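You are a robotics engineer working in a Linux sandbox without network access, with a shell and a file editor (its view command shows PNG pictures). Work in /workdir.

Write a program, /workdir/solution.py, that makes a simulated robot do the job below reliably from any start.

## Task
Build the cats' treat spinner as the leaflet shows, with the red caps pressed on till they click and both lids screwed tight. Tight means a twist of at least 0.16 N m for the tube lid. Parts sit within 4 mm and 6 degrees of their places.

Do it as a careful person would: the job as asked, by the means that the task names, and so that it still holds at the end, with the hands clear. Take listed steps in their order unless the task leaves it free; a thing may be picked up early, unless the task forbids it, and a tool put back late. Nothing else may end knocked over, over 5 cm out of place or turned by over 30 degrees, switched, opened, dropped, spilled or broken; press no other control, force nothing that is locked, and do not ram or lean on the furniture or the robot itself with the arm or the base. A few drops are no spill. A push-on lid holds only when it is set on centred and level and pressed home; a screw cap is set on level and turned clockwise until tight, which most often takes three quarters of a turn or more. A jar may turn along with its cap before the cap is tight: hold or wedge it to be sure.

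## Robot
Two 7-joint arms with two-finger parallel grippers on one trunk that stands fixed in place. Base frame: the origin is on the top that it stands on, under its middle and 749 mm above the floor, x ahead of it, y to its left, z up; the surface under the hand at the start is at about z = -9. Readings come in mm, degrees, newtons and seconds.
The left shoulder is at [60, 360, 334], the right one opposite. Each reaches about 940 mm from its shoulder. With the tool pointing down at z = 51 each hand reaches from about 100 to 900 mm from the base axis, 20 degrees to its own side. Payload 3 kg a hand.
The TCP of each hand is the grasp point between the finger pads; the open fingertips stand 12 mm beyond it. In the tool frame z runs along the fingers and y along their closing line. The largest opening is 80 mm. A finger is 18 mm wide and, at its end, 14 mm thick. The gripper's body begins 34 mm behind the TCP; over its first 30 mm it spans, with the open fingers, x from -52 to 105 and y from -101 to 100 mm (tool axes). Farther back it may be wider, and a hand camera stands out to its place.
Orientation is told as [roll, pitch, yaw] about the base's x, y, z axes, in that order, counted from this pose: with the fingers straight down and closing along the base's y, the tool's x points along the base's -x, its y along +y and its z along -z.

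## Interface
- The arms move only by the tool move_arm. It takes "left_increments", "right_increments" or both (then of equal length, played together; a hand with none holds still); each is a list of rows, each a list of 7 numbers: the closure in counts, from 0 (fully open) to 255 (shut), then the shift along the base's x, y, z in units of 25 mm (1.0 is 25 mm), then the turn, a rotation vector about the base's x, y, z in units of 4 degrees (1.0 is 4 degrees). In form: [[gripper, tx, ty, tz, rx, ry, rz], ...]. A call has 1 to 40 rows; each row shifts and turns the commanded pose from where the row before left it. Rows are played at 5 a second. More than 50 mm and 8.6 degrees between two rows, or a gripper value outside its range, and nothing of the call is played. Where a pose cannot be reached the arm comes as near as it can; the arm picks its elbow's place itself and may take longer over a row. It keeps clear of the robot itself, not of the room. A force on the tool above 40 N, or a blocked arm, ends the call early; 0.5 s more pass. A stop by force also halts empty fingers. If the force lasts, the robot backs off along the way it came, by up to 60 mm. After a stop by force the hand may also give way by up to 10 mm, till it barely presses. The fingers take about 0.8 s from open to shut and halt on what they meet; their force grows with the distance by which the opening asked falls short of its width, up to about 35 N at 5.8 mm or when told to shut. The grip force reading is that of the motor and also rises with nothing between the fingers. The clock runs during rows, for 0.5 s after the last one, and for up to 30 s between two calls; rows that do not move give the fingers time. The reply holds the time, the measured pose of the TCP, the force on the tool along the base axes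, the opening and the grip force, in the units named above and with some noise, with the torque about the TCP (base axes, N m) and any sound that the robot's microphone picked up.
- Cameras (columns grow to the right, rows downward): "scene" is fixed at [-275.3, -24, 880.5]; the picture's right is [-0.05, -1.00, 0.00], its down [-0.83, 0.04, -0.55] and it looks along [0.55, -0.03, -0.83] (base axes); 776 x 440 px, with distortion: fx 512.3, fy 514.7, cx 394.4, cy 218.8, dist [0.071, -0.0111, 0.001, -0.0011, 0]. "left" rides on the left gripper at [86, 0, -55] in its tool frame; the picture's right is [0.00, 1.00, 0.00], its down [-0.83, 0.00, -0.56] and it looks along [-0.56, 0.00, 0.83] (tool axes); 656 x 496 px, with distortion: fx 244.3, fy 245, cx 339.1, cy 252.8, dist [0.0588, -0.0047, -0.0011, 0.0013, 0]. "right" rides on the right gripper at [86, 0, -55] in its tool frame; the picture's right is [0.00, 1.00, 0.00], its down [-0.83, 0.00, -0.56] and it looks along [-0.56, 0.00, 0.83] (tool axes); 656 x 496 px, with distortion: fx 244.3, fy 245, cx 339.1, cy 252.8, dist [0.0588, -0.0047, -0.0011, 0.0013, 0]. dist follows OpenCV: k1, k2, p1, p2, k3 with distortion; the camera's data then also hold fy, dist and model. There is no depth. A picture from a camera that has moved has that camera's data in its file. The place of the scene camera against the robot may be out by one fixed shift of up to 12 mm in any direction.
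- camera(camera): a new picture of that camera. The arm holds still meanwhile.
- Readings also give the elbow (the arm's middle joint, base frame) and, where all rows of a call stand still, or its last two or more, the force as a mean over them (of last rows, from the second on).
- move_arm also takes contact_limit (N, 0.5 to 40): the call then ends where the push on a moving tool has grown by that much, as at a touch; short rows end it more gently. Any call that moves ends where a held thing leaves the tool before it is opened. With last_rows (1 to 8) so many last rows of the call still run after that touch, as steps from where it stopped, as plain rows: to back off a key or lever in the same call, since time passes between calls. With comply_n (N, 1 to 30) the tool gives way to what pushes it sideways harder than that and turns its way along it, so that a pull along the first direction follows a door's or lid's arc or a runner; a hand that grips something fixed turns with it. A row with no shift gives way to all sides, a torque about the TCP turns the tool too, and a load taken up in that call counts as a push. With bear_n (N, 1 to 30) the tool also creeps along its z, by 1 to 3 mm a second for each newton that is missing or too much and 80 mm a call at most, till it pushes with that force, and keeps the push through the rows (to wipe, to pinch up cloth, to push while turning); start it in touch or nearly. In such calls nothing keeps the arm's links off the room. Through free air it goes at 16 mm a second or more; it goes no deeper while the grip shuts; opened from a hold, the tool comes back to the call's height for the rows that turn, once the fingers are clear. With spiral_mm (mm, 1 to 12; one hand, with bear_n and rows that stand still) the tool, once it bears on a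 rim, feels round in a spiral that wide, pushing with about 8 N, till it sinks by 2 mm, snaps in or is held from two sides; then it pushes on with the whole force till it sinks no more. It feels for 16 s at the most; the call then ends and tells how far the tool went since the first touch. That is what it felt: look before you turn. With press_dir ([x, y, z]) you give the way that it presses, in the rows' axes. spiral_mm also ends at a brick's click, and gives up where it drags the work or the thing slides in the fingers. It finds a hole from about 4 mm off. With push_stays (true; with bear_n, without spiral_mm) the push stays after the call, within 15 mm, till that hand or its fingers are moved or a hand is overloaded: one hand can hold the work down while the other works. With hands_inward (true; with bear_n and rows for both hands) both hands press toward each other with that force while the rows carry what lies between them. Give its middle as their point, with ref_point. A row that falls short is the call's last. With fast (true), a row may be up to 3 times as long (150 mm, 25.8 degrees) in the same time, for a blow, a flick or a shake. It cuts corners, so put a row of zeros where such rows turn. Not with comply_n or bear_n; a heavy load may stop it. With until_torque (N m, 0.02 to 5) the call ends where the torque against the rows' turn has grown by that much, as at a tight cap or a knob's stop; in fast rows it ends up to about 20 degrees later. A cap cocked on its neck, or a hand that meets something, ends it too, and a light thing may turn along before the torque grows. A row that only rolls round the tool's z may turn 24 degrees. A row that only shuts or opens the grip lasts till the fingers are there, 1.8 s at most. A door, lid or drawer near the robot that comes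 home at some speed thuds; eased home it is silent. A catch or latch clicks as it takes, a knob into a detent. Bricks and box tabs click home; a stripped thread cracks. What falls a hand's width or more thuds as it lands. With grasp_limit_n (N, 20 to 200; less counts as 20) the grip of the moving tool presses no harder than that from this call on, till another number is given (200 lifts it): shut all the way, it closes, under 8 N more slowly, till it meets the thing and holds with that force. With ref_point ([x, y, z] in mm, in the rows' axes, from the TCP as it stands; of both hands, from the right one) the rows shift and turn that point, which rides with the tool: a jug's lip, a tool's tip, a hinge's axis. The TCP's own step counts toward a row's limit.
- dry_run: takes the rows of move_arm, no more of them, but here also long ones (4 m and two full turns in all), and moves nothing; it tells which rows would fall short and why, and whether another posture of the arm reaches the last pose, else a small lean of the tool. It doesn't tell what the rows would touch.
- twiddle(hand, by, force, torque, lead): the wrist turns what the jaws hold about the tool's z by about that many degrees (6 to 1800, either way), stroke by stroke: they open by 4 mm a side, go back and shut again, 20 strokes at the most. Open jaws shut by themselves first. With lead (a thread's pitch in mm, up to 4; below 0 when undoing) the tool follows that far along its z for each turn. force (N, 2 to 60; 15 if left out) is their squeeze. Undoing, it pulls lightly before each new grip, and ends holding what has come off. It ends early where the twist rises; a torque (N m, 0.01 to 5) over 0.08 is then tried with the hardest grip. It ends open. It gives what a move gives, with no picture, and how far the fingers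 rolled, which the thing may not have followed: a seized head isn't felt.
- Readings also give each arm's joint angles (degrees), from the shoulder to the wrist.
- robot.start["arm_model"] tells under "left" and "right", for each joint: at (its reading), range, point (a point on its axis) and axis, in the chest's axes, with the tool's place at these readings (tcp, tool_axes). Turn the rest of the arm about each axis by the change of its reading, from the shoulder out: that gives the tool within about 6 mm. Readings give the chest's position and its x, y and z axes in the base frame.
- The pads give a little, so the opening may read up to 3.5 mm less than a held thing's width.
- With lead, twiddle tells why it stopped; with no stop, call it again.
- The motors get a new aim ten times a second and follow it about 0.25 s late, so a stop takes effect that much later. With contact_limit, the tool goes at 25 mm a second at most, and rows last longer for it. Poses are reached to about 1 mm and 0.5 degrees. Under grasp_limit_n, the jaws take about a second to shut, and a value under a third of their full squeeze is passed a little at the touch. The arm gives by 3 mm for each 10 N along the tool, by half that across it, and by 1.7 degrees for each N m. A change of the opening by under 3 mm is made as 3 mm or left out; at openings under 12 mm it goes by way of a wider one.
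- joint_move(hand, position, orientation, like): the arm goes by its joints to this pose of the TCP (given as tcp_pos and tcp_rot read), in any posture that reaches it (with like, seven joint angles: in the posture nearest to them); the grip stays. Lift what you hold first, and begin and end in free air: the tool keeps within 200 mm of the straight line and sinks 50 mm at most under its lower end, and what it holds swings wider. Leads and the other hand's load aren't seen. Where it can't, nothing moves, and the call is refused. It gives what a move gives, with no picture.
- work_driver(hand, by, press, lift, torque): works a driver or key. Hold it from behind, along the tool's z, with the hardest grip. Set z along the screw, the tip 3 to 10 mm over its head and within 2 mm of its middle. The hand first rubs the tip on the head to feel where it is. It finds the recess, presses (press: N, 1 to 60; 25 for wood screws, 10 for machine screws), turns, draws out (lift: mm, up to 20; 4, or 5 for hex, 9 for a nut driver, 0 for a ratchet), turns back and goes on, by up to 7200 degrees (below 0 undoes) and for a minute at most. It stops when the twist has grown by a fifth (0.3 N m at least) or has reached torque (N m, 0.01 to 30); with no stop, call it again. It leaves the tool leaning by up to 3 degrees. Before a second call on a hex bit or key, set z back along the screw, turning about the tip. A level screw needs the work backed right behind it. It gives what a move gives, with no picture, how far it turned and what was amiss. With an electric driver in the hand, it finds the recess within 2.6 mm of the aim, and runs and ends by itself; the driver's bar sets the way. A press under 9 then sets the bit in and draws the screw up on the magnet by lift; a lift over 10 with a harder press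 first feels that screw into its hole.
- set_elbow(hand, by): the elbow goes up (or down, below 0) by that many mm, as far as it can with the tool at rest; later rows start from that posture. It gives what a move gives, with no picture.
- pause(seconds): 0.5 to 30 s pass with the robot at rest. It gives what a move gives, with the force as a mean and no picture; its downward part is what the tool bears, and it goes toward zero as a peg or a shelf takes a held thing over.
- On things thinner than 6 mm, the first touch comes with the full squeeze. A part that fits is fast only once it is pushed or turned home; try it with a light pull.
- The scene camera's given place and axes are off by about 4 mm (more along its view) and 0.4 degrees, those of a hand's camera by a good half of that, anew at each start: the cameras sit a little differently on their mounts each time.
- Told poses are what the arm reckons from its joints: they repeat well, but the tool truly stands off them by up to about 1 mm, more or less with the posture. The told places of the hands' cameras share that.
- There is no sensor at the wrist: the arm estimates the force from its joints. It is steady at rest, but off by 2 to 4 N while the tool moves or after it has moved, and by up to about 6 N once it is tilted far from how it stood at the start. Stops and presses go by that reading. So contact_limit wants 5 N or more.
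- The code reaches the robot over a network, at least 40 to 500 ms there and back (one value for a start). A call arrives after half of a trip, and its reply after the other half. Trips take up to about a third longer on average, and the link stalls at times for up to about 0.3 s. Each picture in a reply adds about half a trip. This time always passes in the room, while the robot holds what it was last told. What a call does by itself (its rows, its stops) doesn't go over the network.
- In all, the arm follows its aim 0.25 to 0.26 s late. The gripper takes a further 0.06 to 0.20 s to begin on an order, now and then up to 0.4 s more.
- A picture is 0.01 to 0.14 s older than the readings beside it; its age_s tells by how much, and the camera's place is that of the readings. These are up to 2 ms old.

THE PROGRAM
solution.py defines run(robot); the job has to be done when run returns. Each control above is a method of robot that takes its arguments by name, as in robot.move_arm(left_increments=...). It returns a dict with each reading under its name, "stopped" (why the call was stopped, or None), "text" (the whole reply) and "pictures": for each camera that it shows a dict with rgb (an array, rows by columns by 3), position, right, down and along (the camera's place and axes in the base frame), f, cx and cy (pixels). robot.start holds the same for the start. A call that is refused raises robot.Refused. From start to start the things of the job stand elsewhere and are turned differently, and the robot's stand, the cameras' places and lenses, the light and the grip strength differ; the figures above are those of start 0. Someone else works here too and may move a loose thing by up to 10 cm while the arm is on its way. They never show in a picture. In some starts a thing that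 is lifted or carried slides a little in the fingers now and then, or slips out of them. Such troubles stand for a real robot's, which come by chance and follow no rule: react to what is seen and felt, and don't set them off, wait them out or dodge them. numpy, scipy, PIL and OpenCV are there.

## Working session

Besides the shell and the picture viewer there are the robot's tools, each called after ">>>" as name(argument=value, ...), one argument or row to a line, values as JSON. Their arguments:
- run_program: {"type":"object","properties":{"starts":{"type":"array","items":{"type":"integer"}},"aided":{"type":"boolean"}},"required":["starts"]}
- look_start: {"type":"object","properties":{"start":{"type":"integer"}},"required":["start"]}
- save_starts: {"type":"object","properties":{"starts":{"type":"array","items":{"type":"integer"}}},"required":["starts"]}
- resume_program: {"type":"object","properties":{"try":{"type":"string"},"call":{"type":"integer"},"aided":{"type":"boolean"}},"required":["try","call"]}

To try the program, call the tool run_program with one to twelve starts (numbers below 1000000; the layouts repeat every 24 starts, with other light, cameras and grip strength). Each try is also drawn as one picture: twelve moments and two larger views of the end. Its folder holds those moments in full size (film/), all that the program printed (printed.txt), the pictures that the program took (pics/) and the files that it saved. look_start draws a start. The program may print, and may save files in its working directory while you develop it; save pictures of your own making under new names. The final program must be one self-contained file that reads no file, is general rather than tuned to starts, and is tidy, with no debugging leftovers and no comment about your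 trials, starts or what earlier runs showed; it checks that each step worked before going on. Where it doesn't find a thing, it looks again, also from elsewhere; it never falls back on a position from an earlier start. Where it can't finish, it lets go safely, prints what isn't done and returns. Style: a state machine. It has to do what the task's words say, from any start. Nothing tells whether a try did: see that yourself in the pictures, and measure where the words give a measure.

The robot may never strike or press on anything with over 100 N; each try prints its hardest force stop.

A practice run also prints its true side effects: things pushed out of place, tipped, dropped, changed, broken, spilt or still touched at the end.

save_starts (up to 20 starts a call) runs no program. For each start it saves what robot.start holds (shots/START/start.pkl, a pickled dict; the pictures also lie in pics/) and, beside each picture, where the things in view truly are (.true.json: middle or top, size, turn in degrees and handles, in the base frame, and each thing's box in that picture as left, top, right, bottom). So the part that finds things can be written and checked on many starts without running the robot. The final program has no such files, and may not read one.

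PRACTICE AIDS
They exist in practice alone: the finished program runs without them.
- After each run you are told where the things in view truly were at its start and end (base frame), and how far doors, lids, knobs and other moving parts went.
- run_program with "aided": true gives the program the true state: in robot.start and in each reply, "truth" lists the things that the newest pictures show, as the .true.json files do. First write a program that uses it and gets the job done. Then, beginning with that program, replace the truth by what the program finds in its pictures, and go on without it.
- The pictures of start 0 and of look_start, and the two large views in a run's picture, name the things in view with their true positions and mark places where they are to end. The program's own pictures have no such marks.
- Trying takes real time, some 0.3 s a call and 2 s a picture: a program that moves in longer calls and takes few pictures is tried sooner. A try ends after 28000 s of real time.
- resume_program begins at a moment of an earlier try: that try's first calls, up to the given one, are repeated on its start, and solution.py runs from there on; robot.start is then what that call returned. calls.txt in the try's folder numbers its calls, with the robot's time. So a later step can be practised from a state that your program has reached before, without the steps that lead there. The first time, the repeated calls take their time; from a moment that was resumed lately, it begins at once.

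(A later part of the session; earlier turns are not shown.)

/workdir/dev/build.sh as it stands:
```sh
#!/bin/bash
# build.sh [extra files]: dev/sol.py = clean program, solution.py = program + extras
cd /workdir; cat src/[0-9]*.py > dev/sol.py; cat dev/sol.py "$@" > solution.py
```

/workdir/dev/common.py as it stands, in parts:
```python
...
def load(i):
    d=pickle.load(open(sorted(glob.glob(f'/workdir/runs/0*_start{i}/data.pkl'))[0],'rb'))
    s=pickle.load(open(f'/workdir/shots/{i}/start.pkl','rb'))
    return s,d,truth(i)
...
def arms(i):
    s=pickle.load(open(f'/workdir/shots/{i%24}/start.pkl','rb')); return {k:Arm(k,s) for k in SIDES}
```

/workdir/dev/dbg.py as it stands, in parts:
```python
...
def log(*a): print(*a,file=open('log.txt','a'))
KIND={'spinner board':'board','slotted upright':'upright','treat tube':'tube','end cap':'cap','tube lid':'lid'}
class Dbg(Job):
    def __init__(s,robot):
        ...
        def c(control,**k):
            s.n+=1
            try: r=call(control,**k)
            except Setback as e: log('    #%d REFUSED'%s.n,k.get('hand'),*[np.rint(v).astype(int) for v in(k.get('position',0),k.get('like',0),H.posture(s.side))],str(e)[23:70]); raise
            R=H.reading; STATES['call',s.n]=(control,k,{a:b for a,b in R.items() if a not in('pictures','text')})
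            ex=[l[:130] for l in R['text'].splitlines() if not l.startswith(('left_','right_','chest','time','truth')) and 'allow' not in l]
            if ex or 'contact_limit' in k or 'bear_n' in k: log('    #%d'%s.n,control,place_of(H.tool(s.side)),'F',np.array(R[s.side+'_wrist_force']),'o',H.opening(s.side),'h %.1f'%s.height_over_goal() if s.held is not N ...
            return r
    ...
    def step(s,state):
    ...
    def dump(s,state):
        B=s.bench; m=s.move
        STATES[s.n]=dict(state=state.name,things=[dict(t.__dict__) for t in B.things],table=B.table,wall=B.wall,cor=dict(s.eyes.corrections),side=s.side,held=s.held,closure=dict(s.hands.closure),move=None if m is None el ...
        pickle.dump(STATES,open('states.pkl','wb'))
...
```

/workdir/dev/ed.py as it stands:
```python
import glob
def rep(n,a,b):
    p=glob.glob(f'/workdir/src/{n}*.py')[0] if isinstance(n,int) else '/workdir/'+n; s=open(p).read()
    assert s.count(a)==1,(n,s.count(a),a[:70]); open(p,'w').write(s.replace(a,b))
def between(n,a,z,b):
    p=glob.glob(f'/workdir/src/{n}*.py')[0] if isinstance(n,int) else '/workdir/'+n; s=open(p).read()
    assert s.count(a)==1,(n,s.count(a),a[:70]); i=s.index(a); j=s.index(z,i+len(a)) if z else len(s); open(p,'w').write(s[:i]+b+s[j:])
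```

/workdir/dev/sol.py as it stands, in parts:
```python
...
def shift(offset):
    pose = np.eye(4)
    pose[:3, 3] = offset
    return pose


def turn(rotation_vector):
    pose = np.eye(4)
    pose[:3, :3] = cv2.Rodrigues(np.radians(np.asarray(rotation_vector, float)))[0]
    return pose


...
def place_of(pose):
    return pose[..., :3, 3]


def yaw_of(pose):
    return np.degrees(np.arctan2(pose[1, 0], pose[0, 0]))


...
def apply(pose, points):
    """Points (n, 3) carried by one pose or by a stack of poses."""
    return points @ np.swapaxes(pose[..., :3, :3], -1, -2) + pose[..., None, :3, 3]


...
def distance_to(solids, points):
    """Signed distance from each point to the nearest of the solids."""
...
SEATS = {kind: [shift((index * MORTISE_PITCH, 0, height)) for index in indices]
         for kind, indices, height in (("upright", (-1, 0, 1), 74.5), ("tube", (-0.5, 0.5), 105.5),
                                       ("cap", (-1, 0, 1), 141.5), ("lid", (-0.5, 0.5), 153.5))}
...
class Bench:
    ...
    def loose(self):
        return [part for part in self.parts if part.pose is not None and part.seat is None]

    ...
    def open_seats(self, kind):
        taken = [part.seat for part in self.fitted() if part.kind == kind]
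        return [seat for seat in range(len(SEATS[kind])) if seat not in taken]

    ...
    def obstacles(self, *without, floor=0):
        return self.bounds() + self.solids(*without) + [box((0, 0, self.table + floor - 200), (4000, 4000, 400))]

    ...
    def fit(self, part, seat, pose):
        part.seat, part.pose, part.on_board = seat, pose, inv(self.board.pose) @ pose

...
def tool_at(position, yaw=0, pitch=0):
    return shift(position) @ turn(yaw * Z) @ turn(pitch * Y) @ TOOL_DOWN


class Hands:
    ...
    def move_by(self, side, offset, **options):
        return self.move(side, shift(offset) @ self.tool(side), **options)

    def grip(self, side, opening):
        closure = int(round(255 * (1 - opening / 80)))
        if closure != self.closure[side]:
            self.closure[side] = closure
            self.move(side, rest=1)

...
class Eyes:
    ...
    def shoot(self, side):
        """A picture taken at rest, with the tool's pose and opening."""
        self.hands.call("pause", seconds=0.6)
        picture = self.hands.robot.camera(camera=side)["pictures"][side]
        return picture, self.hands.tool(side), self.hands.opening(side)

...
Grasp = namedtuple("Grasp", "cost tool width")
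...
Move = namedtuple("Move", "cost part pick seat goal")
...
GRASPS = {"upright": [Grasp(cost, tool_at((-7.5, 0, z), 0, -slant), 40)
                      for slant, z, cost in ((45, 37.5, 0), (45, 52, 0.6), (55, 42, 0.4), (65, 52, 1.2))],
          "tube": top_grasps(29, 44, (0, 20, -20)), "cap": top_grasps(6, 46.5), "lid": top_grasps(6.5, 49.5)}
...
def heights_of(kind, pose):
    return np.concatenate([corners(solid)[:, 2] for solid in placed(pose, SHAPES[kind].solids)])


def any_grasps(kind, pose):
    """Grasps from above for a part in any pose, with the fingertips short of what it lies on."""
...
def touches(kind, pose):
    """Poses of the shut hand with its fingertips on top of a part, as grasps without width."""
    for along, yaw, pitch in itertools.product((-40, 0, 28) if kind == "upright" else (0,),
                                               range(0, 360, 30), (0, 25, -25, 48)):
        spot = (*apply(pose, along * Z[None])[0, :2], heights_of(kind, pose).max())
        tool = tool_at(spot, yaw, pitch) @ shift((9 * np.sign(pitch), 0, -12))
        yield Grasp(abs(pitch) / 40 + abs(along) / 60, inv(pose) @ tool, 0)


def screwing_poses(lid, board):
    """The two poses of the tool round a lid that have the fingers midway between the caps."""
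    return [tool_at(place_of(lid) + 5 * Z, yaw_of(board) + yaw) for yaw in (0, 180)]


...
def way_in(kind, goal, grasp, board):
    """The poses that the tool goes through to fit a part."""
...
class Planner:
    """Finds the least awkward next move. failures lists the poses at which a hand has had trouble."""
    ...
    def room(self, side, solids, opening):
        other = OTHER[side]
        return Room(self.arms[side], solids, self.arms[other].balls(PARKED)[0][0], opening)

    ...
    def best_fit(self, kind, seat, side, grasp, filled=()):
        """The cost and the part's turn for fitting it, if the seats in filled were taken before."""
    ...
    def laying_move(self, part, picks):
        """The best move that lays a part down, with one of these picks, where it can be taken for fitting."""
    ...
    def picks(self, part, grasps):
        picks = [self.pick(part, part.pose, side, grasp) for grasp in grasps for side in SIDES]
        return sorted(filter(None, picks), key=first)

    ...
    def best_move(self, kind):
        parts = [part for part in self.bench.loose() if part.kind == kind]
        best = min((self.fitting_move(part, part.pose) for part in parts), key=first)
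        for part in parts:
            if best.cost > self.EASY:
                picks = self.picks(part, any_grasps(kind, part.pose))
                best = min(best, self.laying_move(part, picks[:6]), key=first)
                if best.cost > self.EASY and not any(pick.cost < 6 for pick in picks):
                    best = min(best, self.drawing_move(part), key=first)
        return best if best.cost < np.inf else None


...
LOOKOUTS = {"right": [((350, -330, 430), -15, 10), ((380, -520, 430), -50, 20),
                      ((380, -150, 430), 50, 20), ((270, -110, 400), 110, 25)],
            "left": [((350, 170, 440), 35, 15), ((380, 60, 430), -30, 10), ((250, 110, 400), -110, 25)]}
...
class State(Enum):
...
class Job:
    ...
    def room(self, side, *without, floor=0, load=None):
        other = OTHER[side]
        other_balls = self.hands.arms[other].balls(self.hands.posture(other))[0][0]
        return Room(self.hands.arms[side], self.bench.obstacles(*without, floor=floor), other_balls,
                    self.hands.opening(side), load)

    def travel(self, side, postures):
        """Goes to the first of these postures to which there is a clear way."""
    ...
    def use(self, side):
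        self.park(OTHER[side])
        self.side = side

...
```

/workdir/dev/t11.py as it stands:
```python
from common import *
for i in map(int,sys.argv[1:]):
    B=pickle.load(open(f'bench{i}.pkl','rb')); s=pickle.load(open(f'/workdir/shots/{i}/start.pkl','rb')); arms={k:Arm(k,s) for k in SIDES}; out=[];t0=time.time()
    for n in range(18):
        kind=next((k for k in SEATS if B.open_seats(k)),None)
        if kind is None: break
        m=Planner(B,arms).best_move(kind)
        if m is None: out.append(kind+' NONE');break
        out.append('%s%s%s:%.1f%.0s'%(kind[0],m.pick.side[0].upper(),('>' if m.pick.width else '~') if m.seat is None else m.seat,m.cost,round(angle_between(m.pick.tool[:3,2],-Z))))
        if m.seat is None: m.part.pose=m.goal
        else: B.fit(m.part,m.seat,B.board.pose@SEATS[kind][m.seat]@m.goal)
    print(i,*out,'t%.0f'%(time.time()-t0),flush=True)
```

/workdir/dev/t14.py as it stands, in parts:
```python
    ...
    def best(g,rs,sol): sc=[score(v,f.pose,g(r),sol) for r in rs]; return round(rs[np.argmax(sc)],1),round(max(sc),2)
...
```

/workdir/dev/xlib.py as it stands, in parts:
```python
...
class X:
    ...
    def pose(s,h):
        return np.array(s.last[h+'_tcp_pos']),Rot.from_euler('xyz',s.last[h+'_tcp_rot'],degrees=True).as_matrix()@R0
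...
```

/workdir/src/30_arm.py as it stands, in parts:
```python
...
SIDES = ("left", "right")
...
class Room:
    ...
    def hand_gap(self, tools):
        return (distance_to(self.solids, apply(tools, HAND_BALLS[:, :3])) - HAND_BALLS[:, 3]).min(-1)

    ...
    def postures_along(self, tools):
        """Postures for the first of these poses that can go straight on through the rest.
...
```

```bash
cd /workdir/dev && cat > t25.py <<'EOF'
from common import *
np.set_printoptions(precision=0)
for i in map(int,sys.argv[1:]):
    B=pickle.load(open(f'bench{i}.pkl','rb')); A=arms(i)
    while True:
        kind=next((k for k in SEATS if B.open_seats(k)),None)
        if kind is None: print(i,'ok'); break
        P=Planner(B,A); m=P.best_move(kind)
        if m is None:
            print(i,kind,'board',place_of(B.board.pose),yaw_of(B.board.pose),[(s,place_of(B.board.pose@SEATS[kind][s])) for s in B.open_seats(kind)])
            for s in B.open_seats(kind):
                print([round(P.best_fit(kind,s,sd,g)[0],1) for sd in SIDES for g in GRASPS[kind]])
                print([[int(P.room('left',B.obstacles(),56).hand_gap(T)) for T in way_in(kind,B.board.pose@SEATS[kind][s]@turn(a*Z),g.tool,B.board.pose)] for g in GRASPS[kind] for a in (0,180)])
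            for p in B.loose():
                if p.kind==kind: print(place_of(p.pose),[round(k.cost,1) for k in P.picks(p,any_grasps(kind,p.pose))[:4]],[round(k.cost,1) for k in P.picks(p,touches(kind,p.pose))[:4]])
            break
        if m.seat is None: m.part.pose=m.goal
        else: B.fit(m.part,m.seat,B.board.pose@SEATS[kind][m.seat]@m.goal)
EOF
python t25.py 6 10
```

```text
6 cap board [ 318. -141.   -8.] 123.63483129382118 [(2, array([275., -76., 134.]))]
[np.float64(0.3), np.float64(0.4), np.float64(0.7), np.float64(0.9), np.float64(0.9), np.float64(1.7), np.float64(1.0), np.float64(2.2), np.float64(0.5), np.float64(1.6)]
[[78, 30], [78, 30], [81, 36], [71, 21], [62, 12], [81, 36], [82, 35], [57, 7], [43, -6], [82, 36]]
[139. 251.   1.] [] []
10 upright board [ 127. -102.   -9.] 32.95454802945919 [(2, array([192., -59.,  65.]))]
[np.float64(0.9), np.float64(1.0), np.float64(0.3), np.float64(0.2), np.float64(0.2), np.float64(0.2), np.float64(0.1), np.float64(0.2)]
[[32, 1], [133, 54], [44, 6], [143, 68], [20, -4], [134, 40], [8, -6], [127, 34]]
[-20. 164.  -1.] [] [np.float64(3.9), np.float64(5.8), np.float64(5.8), np.float64(5.9)]
```

```bash
cd /workdir/dev && cat > e.py <<'EOF'
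from ed import *
between(70,"    for along, yaw, pitch in itertools.product((-40","def screwing_poses",'''    points = [0 * X] + {"upright": [-45 * Z, 28 * Z], "cap": [-11 * Y, 11 * Y]}.get(kind, [])
    for point, yaw, pitch in itertools.product(points, range(0, 360, 20), (0, 25, -20, -35, 45, 60)):
        spot = (*apply(pose, point[None])[0, :2], heights_of(kind, pose).max())
        tool = tool_at(spot, yaw, pitch) @ shift((9 * np.sign(pitch), 0, -12))
        yield Grasp(abs(pitch) / 40 + norm(point) / 60, inv(pose) @ tool, 0)


''')
rep(70,"""        return best if best.cost < np.inf else None
""","""        return best if best.cost < np.inf else self.clearing_move(parts)

    def clearing_move(self, parts):
        \"\"\"A move that takes another loose part out of the way of these, or None.\"\"\"
        solids = [solid for part in parts for solid in part.solids()]
        others = [(distance_to(solids, place_of(other.pose)), other) for other in self.bench.loose()]
        for distance, other in sorted(others, key=first):
            if distance < 130 and other not in parts:
                move = self.laying_move(other, self.picks(other, any_grasps(other.kind, other.pose))[:6])
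                if move.cost < np.inf:
                    return move
        return None
""")
EOF
python e.py && ./build.sh dev/dbg.py; export OMP_NUM_THREADS=1; (python t11.py 6 0 > o1.txt 2>&1 & python t11.py 10 22 > o2.txt 2>&1; wait); cat o1.txt o2.txt | sed -E 's/ [utcl][LR][012]:[0-3]\.[0-9]//g'
```

```text
6 uR>:6.6 cR~:7.3 lL0:5.6 t25
0 uR~:7.1 tR>:4.1 cR~:7.2 cL0:5.6 t50
10 uR>:4.6 uR~:8.0 cR>:7.9 lR>:4.4 t47
22 uR>:4.6 uR~:7.5 tR>:4.3 cR>:5.9 cR>:5.8 t72
```

>>> run_program(
  starts=[9,10,6,7],
  aided=true,
)

```text
start 9: the program ran to its end; ended at 1009 s after 445 calls; force stops 0; side effects: none; picture: runs/025_start9/film.png
truly, at the start (base frame, mm): spinner board middle [169.0, -149.0, 7.0], turned -155.0 degrees; slotted upright middle [141.0, 231.0, -1.0], turned 30.0 degrees; slotted upright middle [353.0, 219.0, -1.0], turned 10.0 degrees; slotted upright middle [351.0, 78.0, -1.0], turned 31.0 degrees; treat tube middle [425.0, -275.0, 38.0], turned -161.0 degrees; treat tube middle [429.0, -467.0, 38.0], turned 70.0 degrees; end cap middle [266.0, 364.0, -1.0], turned 56.0 degrees; end cap middle [452.0, 7.0, -1.0], turned 9.0 degrees; end cap middle [433.0, -68.0, -1.0], turned 128.0 degrees; tube lid middle [405.0, -177.0, -1.0], turned -122.0 degrees; tube lid middle [293.0, -347.0, -1.0], turned 104.0 degrees; leaflet middle [687.0, -305.0, 123.0], turned -79.0 degrees
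truly, at the end (base frame, mm): spinner board middle [168.0, -152.0, 7.0], turned -155.0 degrees; slotted upright middle [239.0, -119.0, 65.0], turned -155.0 degrees; slotted upright middle [97.0, -184.0, 65.0], turned -155.0 degrees; slotted upright middle [168.0, -152.0, 65.0], turned -155.0 degrees; treat tube middle [204.0, -136.0, 96.0], turned 25.0 degrees; treat tube middle [133.0, -168.0, 96.0], turned 25.0 degrees; end cap middle [97.0, -184.0, 132.0], turned 25.0 degrees; end cap middle [168.0, -152.0, 132.0], turned -155.0 degrees; end cap middle [239.0, -119.0, 132.0], turned -155.0 degrees; tube lid middle [203.0, -135.0, 140.0], turned -95.0 degrees; tube lid middle [133.0, -168.0, 140.0], turned -65.0 degrees

start 10: the program ran to its end; ended at 463 s after 250 calls; force stops 0; side effects: ws cap2 is still touched; ws post2 does not stay where it was left; ws cap0 does not stay where it was left; ws post1 does not stay where it was left; ws tube1 does not stay where it was left; picture: runs/025_start10/film.png
truly, at the start (base frame, mm): spinner board middle [127.0, -101.0, 7.0], turned 33.0 degrees; slotted upright middle [-20.0, 165.0, -1.0], turned 10.0 degrees; slotted upright middle [233.0, 233.0, -1.0], turned 51.0 degrees; slotted upright middle [271.0, 124.0, -1.0], turned 30.0 degrees; treat tube middle [344.0, -215.0, 38.0], turned -79.0 degrees; treat tube middle [493.0, -259.0, 38.0], turned -159.0 degrees; end cap middle [97.0, 179.0, -1.0], turned 6.0 degrees; end cap middle [207.0, 330.0, -1.0], turned 102.0 degrees; end cap middle [394.0, 112.0, -1.0], turned -116.0 degrees; tube lid middle [315.0, 22.0, -1.0], turned -53.0 degrees; tube lid middle [567.0, -416.0, -1.0], turned -122.0 degrees; leaflet middle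 [706.0, -151.0, 123.0], turned -59.0 degrees
truly, at the end (base frame, mm): spinner board middle [162.0, 314.0, 546.0], turned 155.0 degrees; slotted upright middle [143.0, 323.0, 645.0], turned -25.0 degrees; slotted upright middle [251.0, 271.0, 538.0], turned -25.0 degrees; treat tube middle [371.0, -556.0, 13.0], turned 3.0 degrees; treat tube middle [243.0, 273.0, 586.0], turned -25.0 degrees; end cap middle [238.0, 275.0, 639.0], turned -25.0 degrees; end cap middle [207.0, 330.0, -1.0], turned 102.0 degrees; end cap middle [180.0, 305.0, 697.0], turned -25.0 degrees; tube lid middle [315.0, 22.0, -1.0], turned -53.0 degrees; tube lid middle [567.0, -416.0, -1.0], turned -122.0 degrees

start 6: the program ran to its end; ended at 531 s after 318 calls; force stops 0; side effects: none; picture: runs/025_start6/film.png
truly, at the start (base frame, mm): spinner board middle [319.0, -142.0, 8.0], turned 124.0 degrees; slotted upright middle [65.0, 153.0, -1.0], turned 33.0 degrees; slotted upright middle [197.0, 134.0, -1.0], turned 10.0 degrees; slotted upright middle [264.0, 46.0, -1.0], turned 39.0 degrees; treat tube middle [500.0, -257.0, 39.0], turned 20.0 degrees; treat tube middle [526.0, -379.0, 39.0], turned 147.0 degrees; end cap middle [441.0, 37.0, 0.0], turned 162.0 degrees; end cap middle [137.0, 250.0, 0.0], turned -119.0 degrees; end cap middle [347.0, 195.0, 0.0], turned -179.0 degrees; tube lid middle [641.0, -357.0, 0.0], turned 90.0 degrees; tube lid middle [261.0, -431.0, 0.0], turned -60.0 degrees; leaflet middle [778.0, -232.0, 124.0], turned -57.0 degrees
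truly, at the end (base frame, mm): spinner board middle [319.0, -142.0, 8.0], turned 124.0 degrees; slotted upright middle [362.0, -206.0, 66.0], turned 124.0 degrees; slotted upright middle [319.0, -142.0, 66.0], turned 124.0 degrees; slotted upright middle [276.0, -77.0, 66.0], turned 124.0 degrees; treat tube middle [340.0, -175.0, 97.0], turned 124.0 degrees; treat tube middle [297.0, -109.0, 97.0], turned -57.0 degrees; end cap middle [362.0, -206.0, 133.0], turned -56.0 degrees; end cap middle [318.0, -141.0, 134.0], turned -56.0 degrees; end cap middle [276.0, -77.0, 133.0], turned 124.0 degrees; tube lid middle [641.0, -357.0, 0.0], turned 90.0 degrees; tube lid middle [261.0, -431.0, 0.0], turned -60.0 degrees

start 7: the program ran to its end; ended at 719 s after 344 calls; force stops 0; side effects: ws cap2 is still touched; picture: runs/025_start7/film.png
truly, at the start (base frame, mm): spinner board middle [266.0, -203.0, 13.0], turned -152.0 degrees; slotted upright middle [99.0, 150.0, 4.0], turned 60.0 degrees; slotted upright middle [225.0, 94.0, 4.0], turned 34.0 degrees; slotted upright middle [134.0, -96.0, 4.0], turned 59.0 degrees; treat tube middle [412.0, -436.0, 44.0], turned -25.0 degrees; treat tube middle [530.0, -336.0, 44.0], turned -147.0 degrees; end cap middle [422.0, -80.0, 5.0], turned 34.0 degrees; end cap middle [409.0, 103.0, 5.0], turned -148.0 degrees; end cap middle [381.0, 220.0, 5.0], turned -114.0 degrees; tube lid middle [497.0, -167.0, 5.0], turned -157.0 degrees; tube lid middle [473.0, -538.0, 5.0], turned -103.0 degrees; leaflet middle [774.0, -219.0, 129.0], turned -56.0 degrees
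truly, at the end (base frame, mm): spinner board middle [267.0, -203.0, 13.0], turned -152.0 degrees; slotted upright middle [336.0, -167.0, 71.0], turned -152.0 degrees; slotted upright middle [267.0, -203.0, 71.0], turned -152.0 degrees; slotted upright middle [198.0, -240.0, 71.0], turned -152.0 degrees; treat tube middle [232.0, -221.0, 102.0], turned 28.0 degrees; treat tube middle [300.0, -185.0, 102.0], turned -152.0 degrees; end cap middle [267.0, -203.0, 138.0], turned 28.0 degrees; end cap middle [336.0, -167.0, 138.0], turned -152.0 degrees; end cap middle [180.0, 304.0, 698.0], turned 155.0 degrees; tube lid middle [497.0, -167.0, 5.0], turned -157.0 degrees; tube lid middle [473.0, -538.0, 5.0], turned -103.0 degrees
```

```bash
cd /workdir/dev && cat > S <<'EOF'
#!/bin/bash
# S run : setbacks and notable lines of all starts of a run
for d in /workdir/runs/$1_start*; do r=$(basename $d); echo "== $r: $(grep -c ' CHECK ' $d/log.txt) checks, $(tail -1 $d/log.txt | cut -c1-60) $(tail -3 $d/printed.txt | cut -c1-200)"; /workdir/dev/L $r | grep -E "SETBACK|REFUSED|LOST|left the tool|thud|pop|NOTE" | cut -c1-${2:-190}; done
EOF
chmod +x S; ./S 025
```

```text
== 025_start10: 6 checks, #250 463s FINISH (9)  
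#248 458s PRESS (10) SETBACK the cap does not click
 #249 joint_move [347.3 38.6 448.9] F [-0.6 -0.3 -9.4] o 46.2 h 310.7 ['heard: thud']
== 025_start6: 7 checks, #318 531s FINISH (2)  
 #92 REFUSED right [430 -156 545] [-20 -45 54 166 -156 98 -103] [2 0 60 150 -118 76 -86] it found no way there; nothing moved
 #220 REFUSED left [346 195 122] [-78 66 91 161 -81 68 -98] [-80 24 95 159 -65 27 -63] it found no way there; nothing moved
 #221 REFUSED left [346 195 122] [-79 54 92 162 -75 57 -100] [-80 24 95 159 -65 27 -63] it found no way there; nothing moved
 #223 REFUSED left [346 195 122] [-80 46 94 162 -71 50 -103] [-87 45 92 158 -58 36 -101] it found no way there; nothing moved
 #292 joint_move [319.7 -140.4 188.8] F [0.6 0.7 -1.7] o 2.2 h 50.0 ['stopped (right hand): the held thing left the tool; the commanded pose is now the measured one']
#292 497s CARRY (4) SETBACK the right arm was stopped on its way
#317 527s SURVEY (21) -8.4 (30, np.int64(685)) ['0.75', '0.88'] SETBACK not everything was found
== 025_start7: 7 checks, #344 719s FINISH (8)  
 #36 REFUSED left [314 -226 260] [22 22 39 114 50 46 -103] [62 4 10 152 104 32 33] it found no way there; nothing moved
 #268 joint_move [367.3 29.4 181.8] F [-1. 0.2 1.3] o 0.9 h 37.4 ['heard: thud', 'stopped (left hand): the held thing left the tool; the commanded pose is now the measured one']
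#268 552s CARRY (4) SETBACK the left arm was stopped on its way
#342 714s INSERT (36) SETBACK the cap does not go in
== 025_start9: 10 checks, #445 1009s FINISH (2)  
 #35 mv [385.8 98.7 56.6] F [-0.9 -1.7 -0.6] o 0.0 h -15.5 ['the held thing left the tool; the commanded pose is now the measured one']
#35 66s GRASP (5) SETBACK a move ended early: the held thing left the tool; the commanded pose is now the measured one
```

```bash
cd /workdir/dev && ./L 025_start10 | awk '/#23[0-9]|#24[0-9]/' | cut -c1-220; echo; ./L 025_start7 | awk '/#29[0-9]|#3[0-4][0-9]/' | cut -c1-220; echo; ./L 025_start6 | awk '/#28[0-9]|#29[0-4]/' | cut -c1-200; for k in 9 10 6 7; do ./L 025_start$k | grep -E "CHECK" | cut -d' ' -f5- | cut -c1-90; done
```

```text
 #231 loose cap ([0.2, 0.1, -0.2]), -0.2) err[-0.7 1.1 0.4] tilt0
 #232 mv [393.9 113.4 5.1] F [-1.2 0.5 0.2] o 62.3
 #237 held [-0.4 0.1 0.6] [0.1 1.1 -0.1] ag ['0.95/42', '0.81/622'] err[-0.1 0.3 -0.6] tilt0 board [0.1 -0.3 0.2] err[-0.5 -0.1 0. ] tilt0
 #239 mv [199.6 -65.6 154.5] F [-1.4 1.2 -0.5] o 46.2 h 16.1
 #241 held [0.9 -0.1 -0.6] [0.1 -0. -0. ] ag ['0.95/44', '0.84/564'] err[0.5 0.7 -0.1] tilt1 board [0.2 0.1 0.3] err[-0.4 0. 0.4] tilt0
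 #243 mv [199.6 -66.7 146.2] F [-1.4 -0.7 1.1] o 46.2 h 8.0 ["touch
 #244 mv [200. -65.1 138.3] F [0. 0.1 1.5] o 46.2 h 0.1 ['went: [0.0, 1.8, -7.9]', 'heard: snap', 'sank
#248 458s PRESS (10) SETBACK the cap does not click
#248 458s RECOVER (0) 
 #249 joint_move [347.3 38.6 448.9] F [-0.6 -0.3 -9.4] o 46.2 h 310.7 ['heard: thud']

#291 588s SURVEY (22) -2.9 (32, np.int64(665)) ['0.80', '0.79']
#291 588s CHOOSE (0) cap left seat 0 cost 2.6 slant 0 open 62 at [379.6 46.2 5.6]
 #295 loose cap ([-0.1, 0.2, -0. ]), -0.3) err[0.5 -0.7 0.6] tilt180
 #298 loose cap ([83.1, -4.4, -0.2]), 3.4)
#299 605s CHOOSE (0) cap left seat 0 cost 2.3 slant 0 open 62 at [462.6 42. 5.4]
 #302 loose cap ([0.2, 0.2, -0. ]), 0.1)
 #305 loose cap ([-0.7, 0.2, -0.1]), 0.0)
 #306 mv [462.6 42. 10.9] F [0. 0.3 3. ] o 62.0
 #312 held [1.1 0. -1. ] [-0.2 4.7 0.1] ag ['0.95/41', '0.75/577'] err[1.3 0.3 1.8] tilt180 board [-0.1 -0.3 -0.2] err[0.9 -0.9 0.4] tilt0
 #314 mv [197.2 -239.6 159.8] F [0.1 -0.8 2.2] o 46.1 h 16.6
 #316 held [0.2 0.1 -0.3] [-0.1 0.2 0. ] ag ['0.93/41', '0.73/398'] err[2.4 0.1 1.6] tilt175 board [-0.1 -0.7 -0.3] err[0.8 -1.6 0.1] tilt0
 #317 mv [196. -240.3 158.8] F [0.2 -0.6 1.6] o 46.1 h 16.2
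 #319 held [0.1 0. -0.3] [-0. 0.1 -0. ] ag ['0.93/42', '0.73/399'] err[2.3 -0.4 1.7] tilt175 board [-0.2 0.2 0. ] err[0.6 -1.4 0.2] tilt0
 #321 mv [196.3 -240.9 154.1] F [1. 0.1 2.3] o 46.1 h 11.8 ["touch
 #322 mv [197.3 -243.2 154.6] F [-0.6 3.9 10.5] o 46.1 h 12.3 ['went: [0.8, -2.3, 0.6]']
 #324 mv [195.7 -240.2 154.4] F [0.1 0.8 2.9] o 46.1 h 12.1
 #326 held [-0.6 0. 0.4] [-0. -0.3 0. ] ag ['0.86/42', '0.70/343'] err[1.5 0.1 2.1] tilt175 board [-0.6 0.4 0.1] err[0.1 -1. 0.2] tilt0
 #327 mv [196.3 -239.7 158.9] F [-0.3 0.5 1. ] o 46.1 h 16.2
 #329 held [0.7 -0.1 -0.2] [-0. 0.3 -0. ] ag ['0.90/41', '0.69/396'] err[2.7 0.2 2.4] tilt175 board [0. 0.2 0. ] err[0.1 -0.7 0.3] tilt0
 #331 mv [195.1 -239.7 153.9] F [0.9 -0.6 2.8] o 46.1 h 11.3 ["touch
 #332 mv [196.5 -239.3 153.6] F [-0.3 1.6 8.7] o 46.1 h 11.0 ['went: [1.4, 0.8, -0.1]']
 #334 mv [194.8 -239.6 153.9] F [1.4 0. 1.7] o 46.1 h 11.3
 #336 held [0.5 -0. -0.1] [-0. -0.1 -0. ] ag ['0.88/42', '0.73/330'] err[2.6 0.5 1.6] tilt175 board [0.6 0.5 -0.2] err[0.7 -0.2 0. ] tilt0
 #337 mv [196.2 -239.5 158.8] F [0.7 0.5 -0.2] o 46.1 h 16.4
 #339 held [-0.4 0. 0.3] [-0. 0. -0.] ag ['0.90/42', '0.73/394'] err[2.5 0.3 2.2] tilt175 board [-0.2 -0.2 -0.1] err[0.5 -0.4 -0.1] tilt0
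 #341 mv [196.1 -239.7 153.9] F [0.5 -0.5 2.3] o 46.1 h 11.4 ["touch
 #342 mv [198.1 -237.3 153.6] F [1. -0.2 8.6] o 46.1 h 11.1 ['went: [1.5, 2.3, -0.1]']
#342 714s INSERT (36) SETBACK the cap does not go in
#342 714s RECOVER (0) 
#344 719s FINISH (8) 

 #280 loose cap ([1.4, 10.5, -0.9]), -5.6) err[0.2 -0.2 0. ] tilt0
#281 480s CHOOSE (0) cap right seat 1 cost 2.7 slant 0 open 62 at [173.2 135.8 0. ]
 #284 loose cap ([0.3, 0.2, -0. ]), 0.5) err[0.5 0.1 -0. ] tilt0
 #287 loose cap ([-0.2, 0.4, -0. ]), 0.1) err[0.3 0.4 -0.1] tilt0
 #288 mv [173.3 136.6 5.5] F [0. 0.8 -0.9] o 62.6
 #292 joint_move [319.7 -140.4 188.8] F [0.6 0.7 -1.7] o 2.2 h 50.0 ['stopped (right hand): the held thing left the tool; the commanded pose is now the measured one']
#292 497s CARRY (4) SETBACK the right arm was stopped on its way
#293 498s RECOVER (1) 
#293 498s SEARCH (0) 
0.83/111 [0. 0.2 -0.2] [-0.1 0.3 2.7] err[0.6 0.1 -0.2] tilt0
0.87/104 [-0.1 -0.3 -0.4] [0.2 -0.6 2.2] err[-0.3 -1.2 0.1] tilt0
0.88/104 [1.6 2. 0. ] [0.1 -0.1 -0.7] err[0.4 2.2 0.1] tilt0
0.79/197 [-0.3 0.4 -1.2] [-0.1 0.4 -0.2] err[0.7 0.1 0.7] tilt0
0.79/195 [0.5 0.3 -0.6] [-0.3 -0.5 -0.2] err[-0.3 -1. 0.6] tilt0
0.97/78 [0.2 0.2 0.3] [0.2 0.7 0.2] err[0.4 0. 0.2] tilt0
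0.90/70 [-0.2 0.3 0.1] [0.1 0. 0.1] err[0.4 0.2 0.4] tilt0
0.98/66 [-0.2 0.1 -0.1] [-0.3 -0.3 -0. ] err[0.2 -0.4 0.2] tilt0
0.94/157 [0.3 0.7 -5. ] [-0.3 -0.2 59.1] err[0. 0.9 4.6] tilt0
0.95/156 [-0.6 0.3 -5.9] [0.8 -0.1 60. ] err[0.3 0.4 4.8] tilt0
0.96/112 [-1.7 2.1 0.2] [0.1 -0.2 -1.8] err[-2.5 0.4 -0.3] tilt0
0.87/110 [-0.3 -0.1 -0.1] [0.2 -0. -1.6] err[-0.4 -0.5 -0.1] tilt0
0.87/109 [-0.1 0.3 0.2] [0.2 -0.3 2.9] err[0.3 -0.3 -0.2] tilt0
0.83/201 [-0. 0.5 -0.5] [0.2 -0.3 2.1] err[0.1 0.5 0.1] tilt0
0.79/191 [0.8 0.3 -0.5] [0.4 -0. -4.4] err[-1.2 -0.2 -0.1] tilt0
0.93/70 [0.3 0.3 0.1] [-0. 0.1 0.3] err[-0.6 1.2 -0.2] tilt0
0.82/118 [0.4 -0.1 0.2] [-0.3 -0.1 0.2] err[0. 0.4 -0.4] tilt0
0.79/103 [0.1 -0.1 0.4] [-0.2 -0.1 1.6] err[-0. -0. -0.4] tilt0
0.80/102 [0.6 0. 0.6] [-0.1 -0.1 1.8] err[0.2 0.2 -0.4] tilt0
0.76/202 [0.4 -0.1 -0.2] [-0.1 -0.4 0.2] err[-0.3 -0.7 -0. ] tilt0
0.78/188 [0.6 0.7 -0.8] [0.7 -0.1 3. ] err[-1.1 0.3 0.3] tilt0
0.94/70 [0.4 0.1 -0.3] [0.1 -0.3 -0.1] err[-0.7 -0.3 0.1] tilt0
0.89/72 [0.7 0.2 -0.6] [0. 0.1 0.1] err[0.2 0.2 0.1] tilt0
0.92/118 [0.2 0.3 0.5] [0.1 -0.1 -0.7] err[-0.5 0.1 -0.8] tilt0
0.82/108 [0.5 -0.2 0.1] [0.2 -0.3 2.3] err[0.7 -0.3 -0.3] tilt0
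0.84/108 [0.5 -0.5 -0. ] [0.3 -0.4 -2.3] err[0.7 -0.1 -0.1] tilt0
0.74/213 [-0.5 0.1 -0.7] [-0.4 0.6 2.1] err[1. -0.7 0.4] tilt0
0.85/189 [-0.8 0.3 -0.3] [-0.3 0.2 -3.9] err[-1.3 -0.7 -0.1] tilt0
0.97/69 [0.5 0.1 0.3] [0.2 -0.9 -0.4] err[0. -0.8 0. ] tilt0
0.99/78 [-0.7 0.2 -0.2] [0.3 -1. -0.4] err[1. -0.1 0.6] tilt0
```

```bash
cd /workdir/dev && cat mont.py; ./P 025_start7 2 0.9 295 305 312 265
```

```text
import sys,cv2,numpy as np
# usage: mont.py cols scale files[:x0,y0,x1,y1]...
cols=int(sys.argv[1]);sc=float(sys.argv[2]);ims=[]
for f in sys.argv[3:]:
    c=None
    if ':' in f: f,c=f.split(':');c=list(map(int,c.split(',')))
    im=cv2.imread(f)
    if c: im=im[c[1]:c[3],c[0]:c[2]]
    im=cv2.resize(im,None,fx=sc,fy=sc,interpolation=cv2.INTER_CUBIC if sc>1 else cv2.INTER_AREA)
    cv2.putText(im,f.split('/')[-1][:-4],(3,12),0,0.45,(0,255,255));ims.append(im)
H=max(i.shape[0] for i in ims);W=max(i.shape[1] for i in ims)
out=np.zeros((H*((len(ims)+cols-1)//cols),W*cols,3),np.uint8)
for k,i in enumerate(ims): out[k//cols*H:k//cols*H+i.shape[0],k%cols*W:k%cols*W+i.shape[1]]=i
cv2.imwrite('/workdir/dev/a.png',out)Traceback (most recent call last):
  File "/workdir/dev/./P", line 8, in <module>
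    subprocess.run(['python','/workdir/dev/mont.py',*sys.argv[2:4],*[m[c.split(':')[0]]+''.join(':'+x for x in c.split(':')[1:]) for c in sys.argv[4:]]])
                                                                     ~^^^^^^^^^^^^^^^^^
KeyError: '295'
```

View /workdir/dev/a.png

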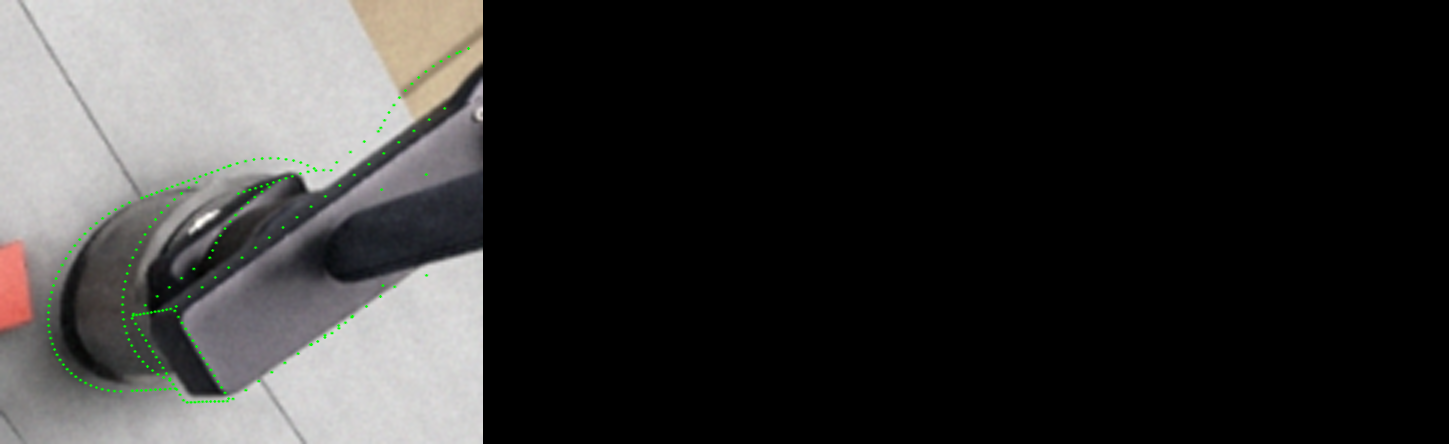

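```bash
cd /workdir/dev && python - <<'EOF'
from ed import *
rep('dev/dbg.py',"str(e)[23:70]); raise","str(e)[23:70]); s.n-=1; raise")
EOF
./P 025_start7 3 1.6 294:200,120,480,400 304:200,120,480,400 311:200,120,480,400 && echo ok
```

```text
ok
```

View /workdir/dev/a.png

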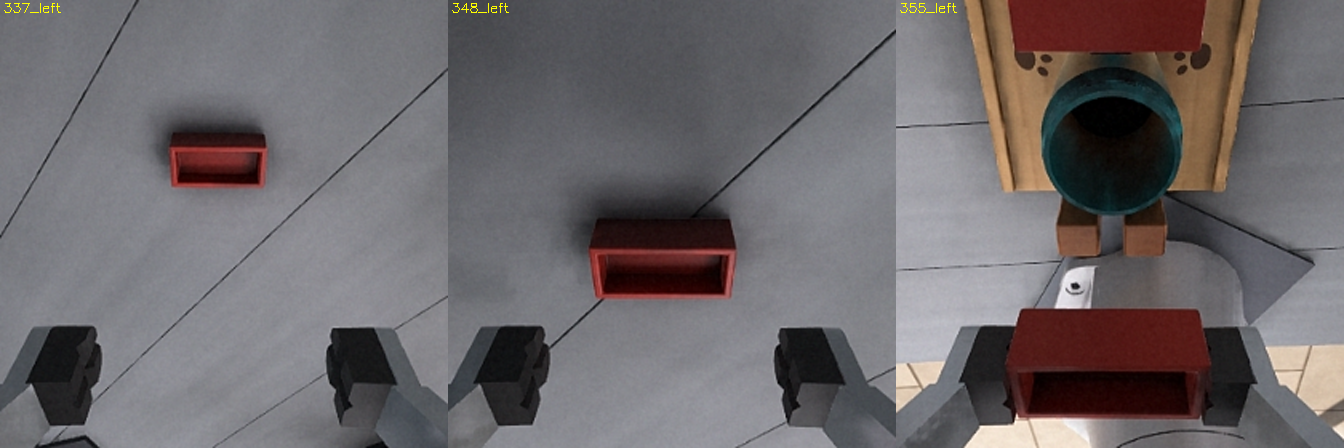

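```bash
cd /workdir/dev && cat > x5.py <<'EOF'

def run(robot):
    j=Dbg(robot); H=j.hands; B=j.bench; j.step(State.SURVEY); rng=np.random.default_rng(int(abs(place_of(B.board.pose)[0])))
    out=[]
    for idx in (8,3,5,0,9,4,6,1):
      try:
        part=B.parts[idx]; P=Planner(B,H.arms); picks=P.picks(part,any_grasps(part.kind,part.pose))
        if not picks: continue
        pick=min(picks,key=lambda p:p.cost+rng.uniform(0,3)); j.move=Move(0,part,pick,None,None)
        if j.step(State.APPROACH) is not State.GRASP or j.step(State.GRASP) is not State.CARRY: j.held=None; continue
        for _ in range(300):
            spot=place_of(B.board.pose@shift([rng.uniform(-170,170),rng.uniform(-130,130),0])) if rng.random()<.6 else np.array([rng.uniform(220,480),rng.uniform(-300,200),B.table])
            T=tool_at(spot+rng.uniform(130,200)*Z,rng.uniform(-90,90),rng.uniform(-60,70))
            if spot[0]<200 or distance_to([s for p in B.loose() for s in p.solids()],spot)<45: continue
            q=j.postures_along(T,T)
            if len(q): break
        j.travel(j.side,q); H.closure[j.side]=0; H.move_by(j.side,turn(rng.uniform(0,360)*Z)[:3,0]*40+10*Z,step=22); j.held=None; H.move_by(j.side,60*Z)
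        shots=[]
        for side,lookouts in LOOKOUTS.items():
            j.use(side); H.grip(side,80)
            for l in lookouts:
                q=j.postures_along(tool_at(*l))
                if len(q): j.travel(side,q); shots.append((side,j.eyes.shoot(side),j.truth))
        ts=[t for _,_,T in shots for t in T if KIND.get(t['name'])==part.kind and all(norm(place_of(p.pose)-t['centre'])>9 for p in B.loose())]
        t=ts[0] if ts else None; log('DROP',part.kind,t and (t['centre'],t['yaw'],t['tilt']))
        close=[]
        if t:
          c=np.array(t['centre'])
          for side in SIDES:
            for yaw in ((-150,-90,-30) if side=='left' else (30,90,150)):
                j.use(side); q=j.postures_along(tool_at(c+150*Z,yaw)@shift(20*X))
                if len(q): j.travel(side,q); close.append((side,j.eyes.shoot(side),j.truth))
        out.append(dict(idx=idx,truth=t,shots=shots,close=close,things=[dict(x.__dict__) for x in B.things],table=B.table,wall=B.wall,cor=j.eyes.corrections))
        pickle.dump(out,open('fallen.pkl','wb'))
        if t: part.pose=shift(c)@turn(t['yaw']*Z)@turn(t['tilt']*Y)
      except Setback as e: log('ERR',e); j.held=None
EOF
./build.sh dev/dbg.py dev/x5.py
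```

```text
(no output)
```

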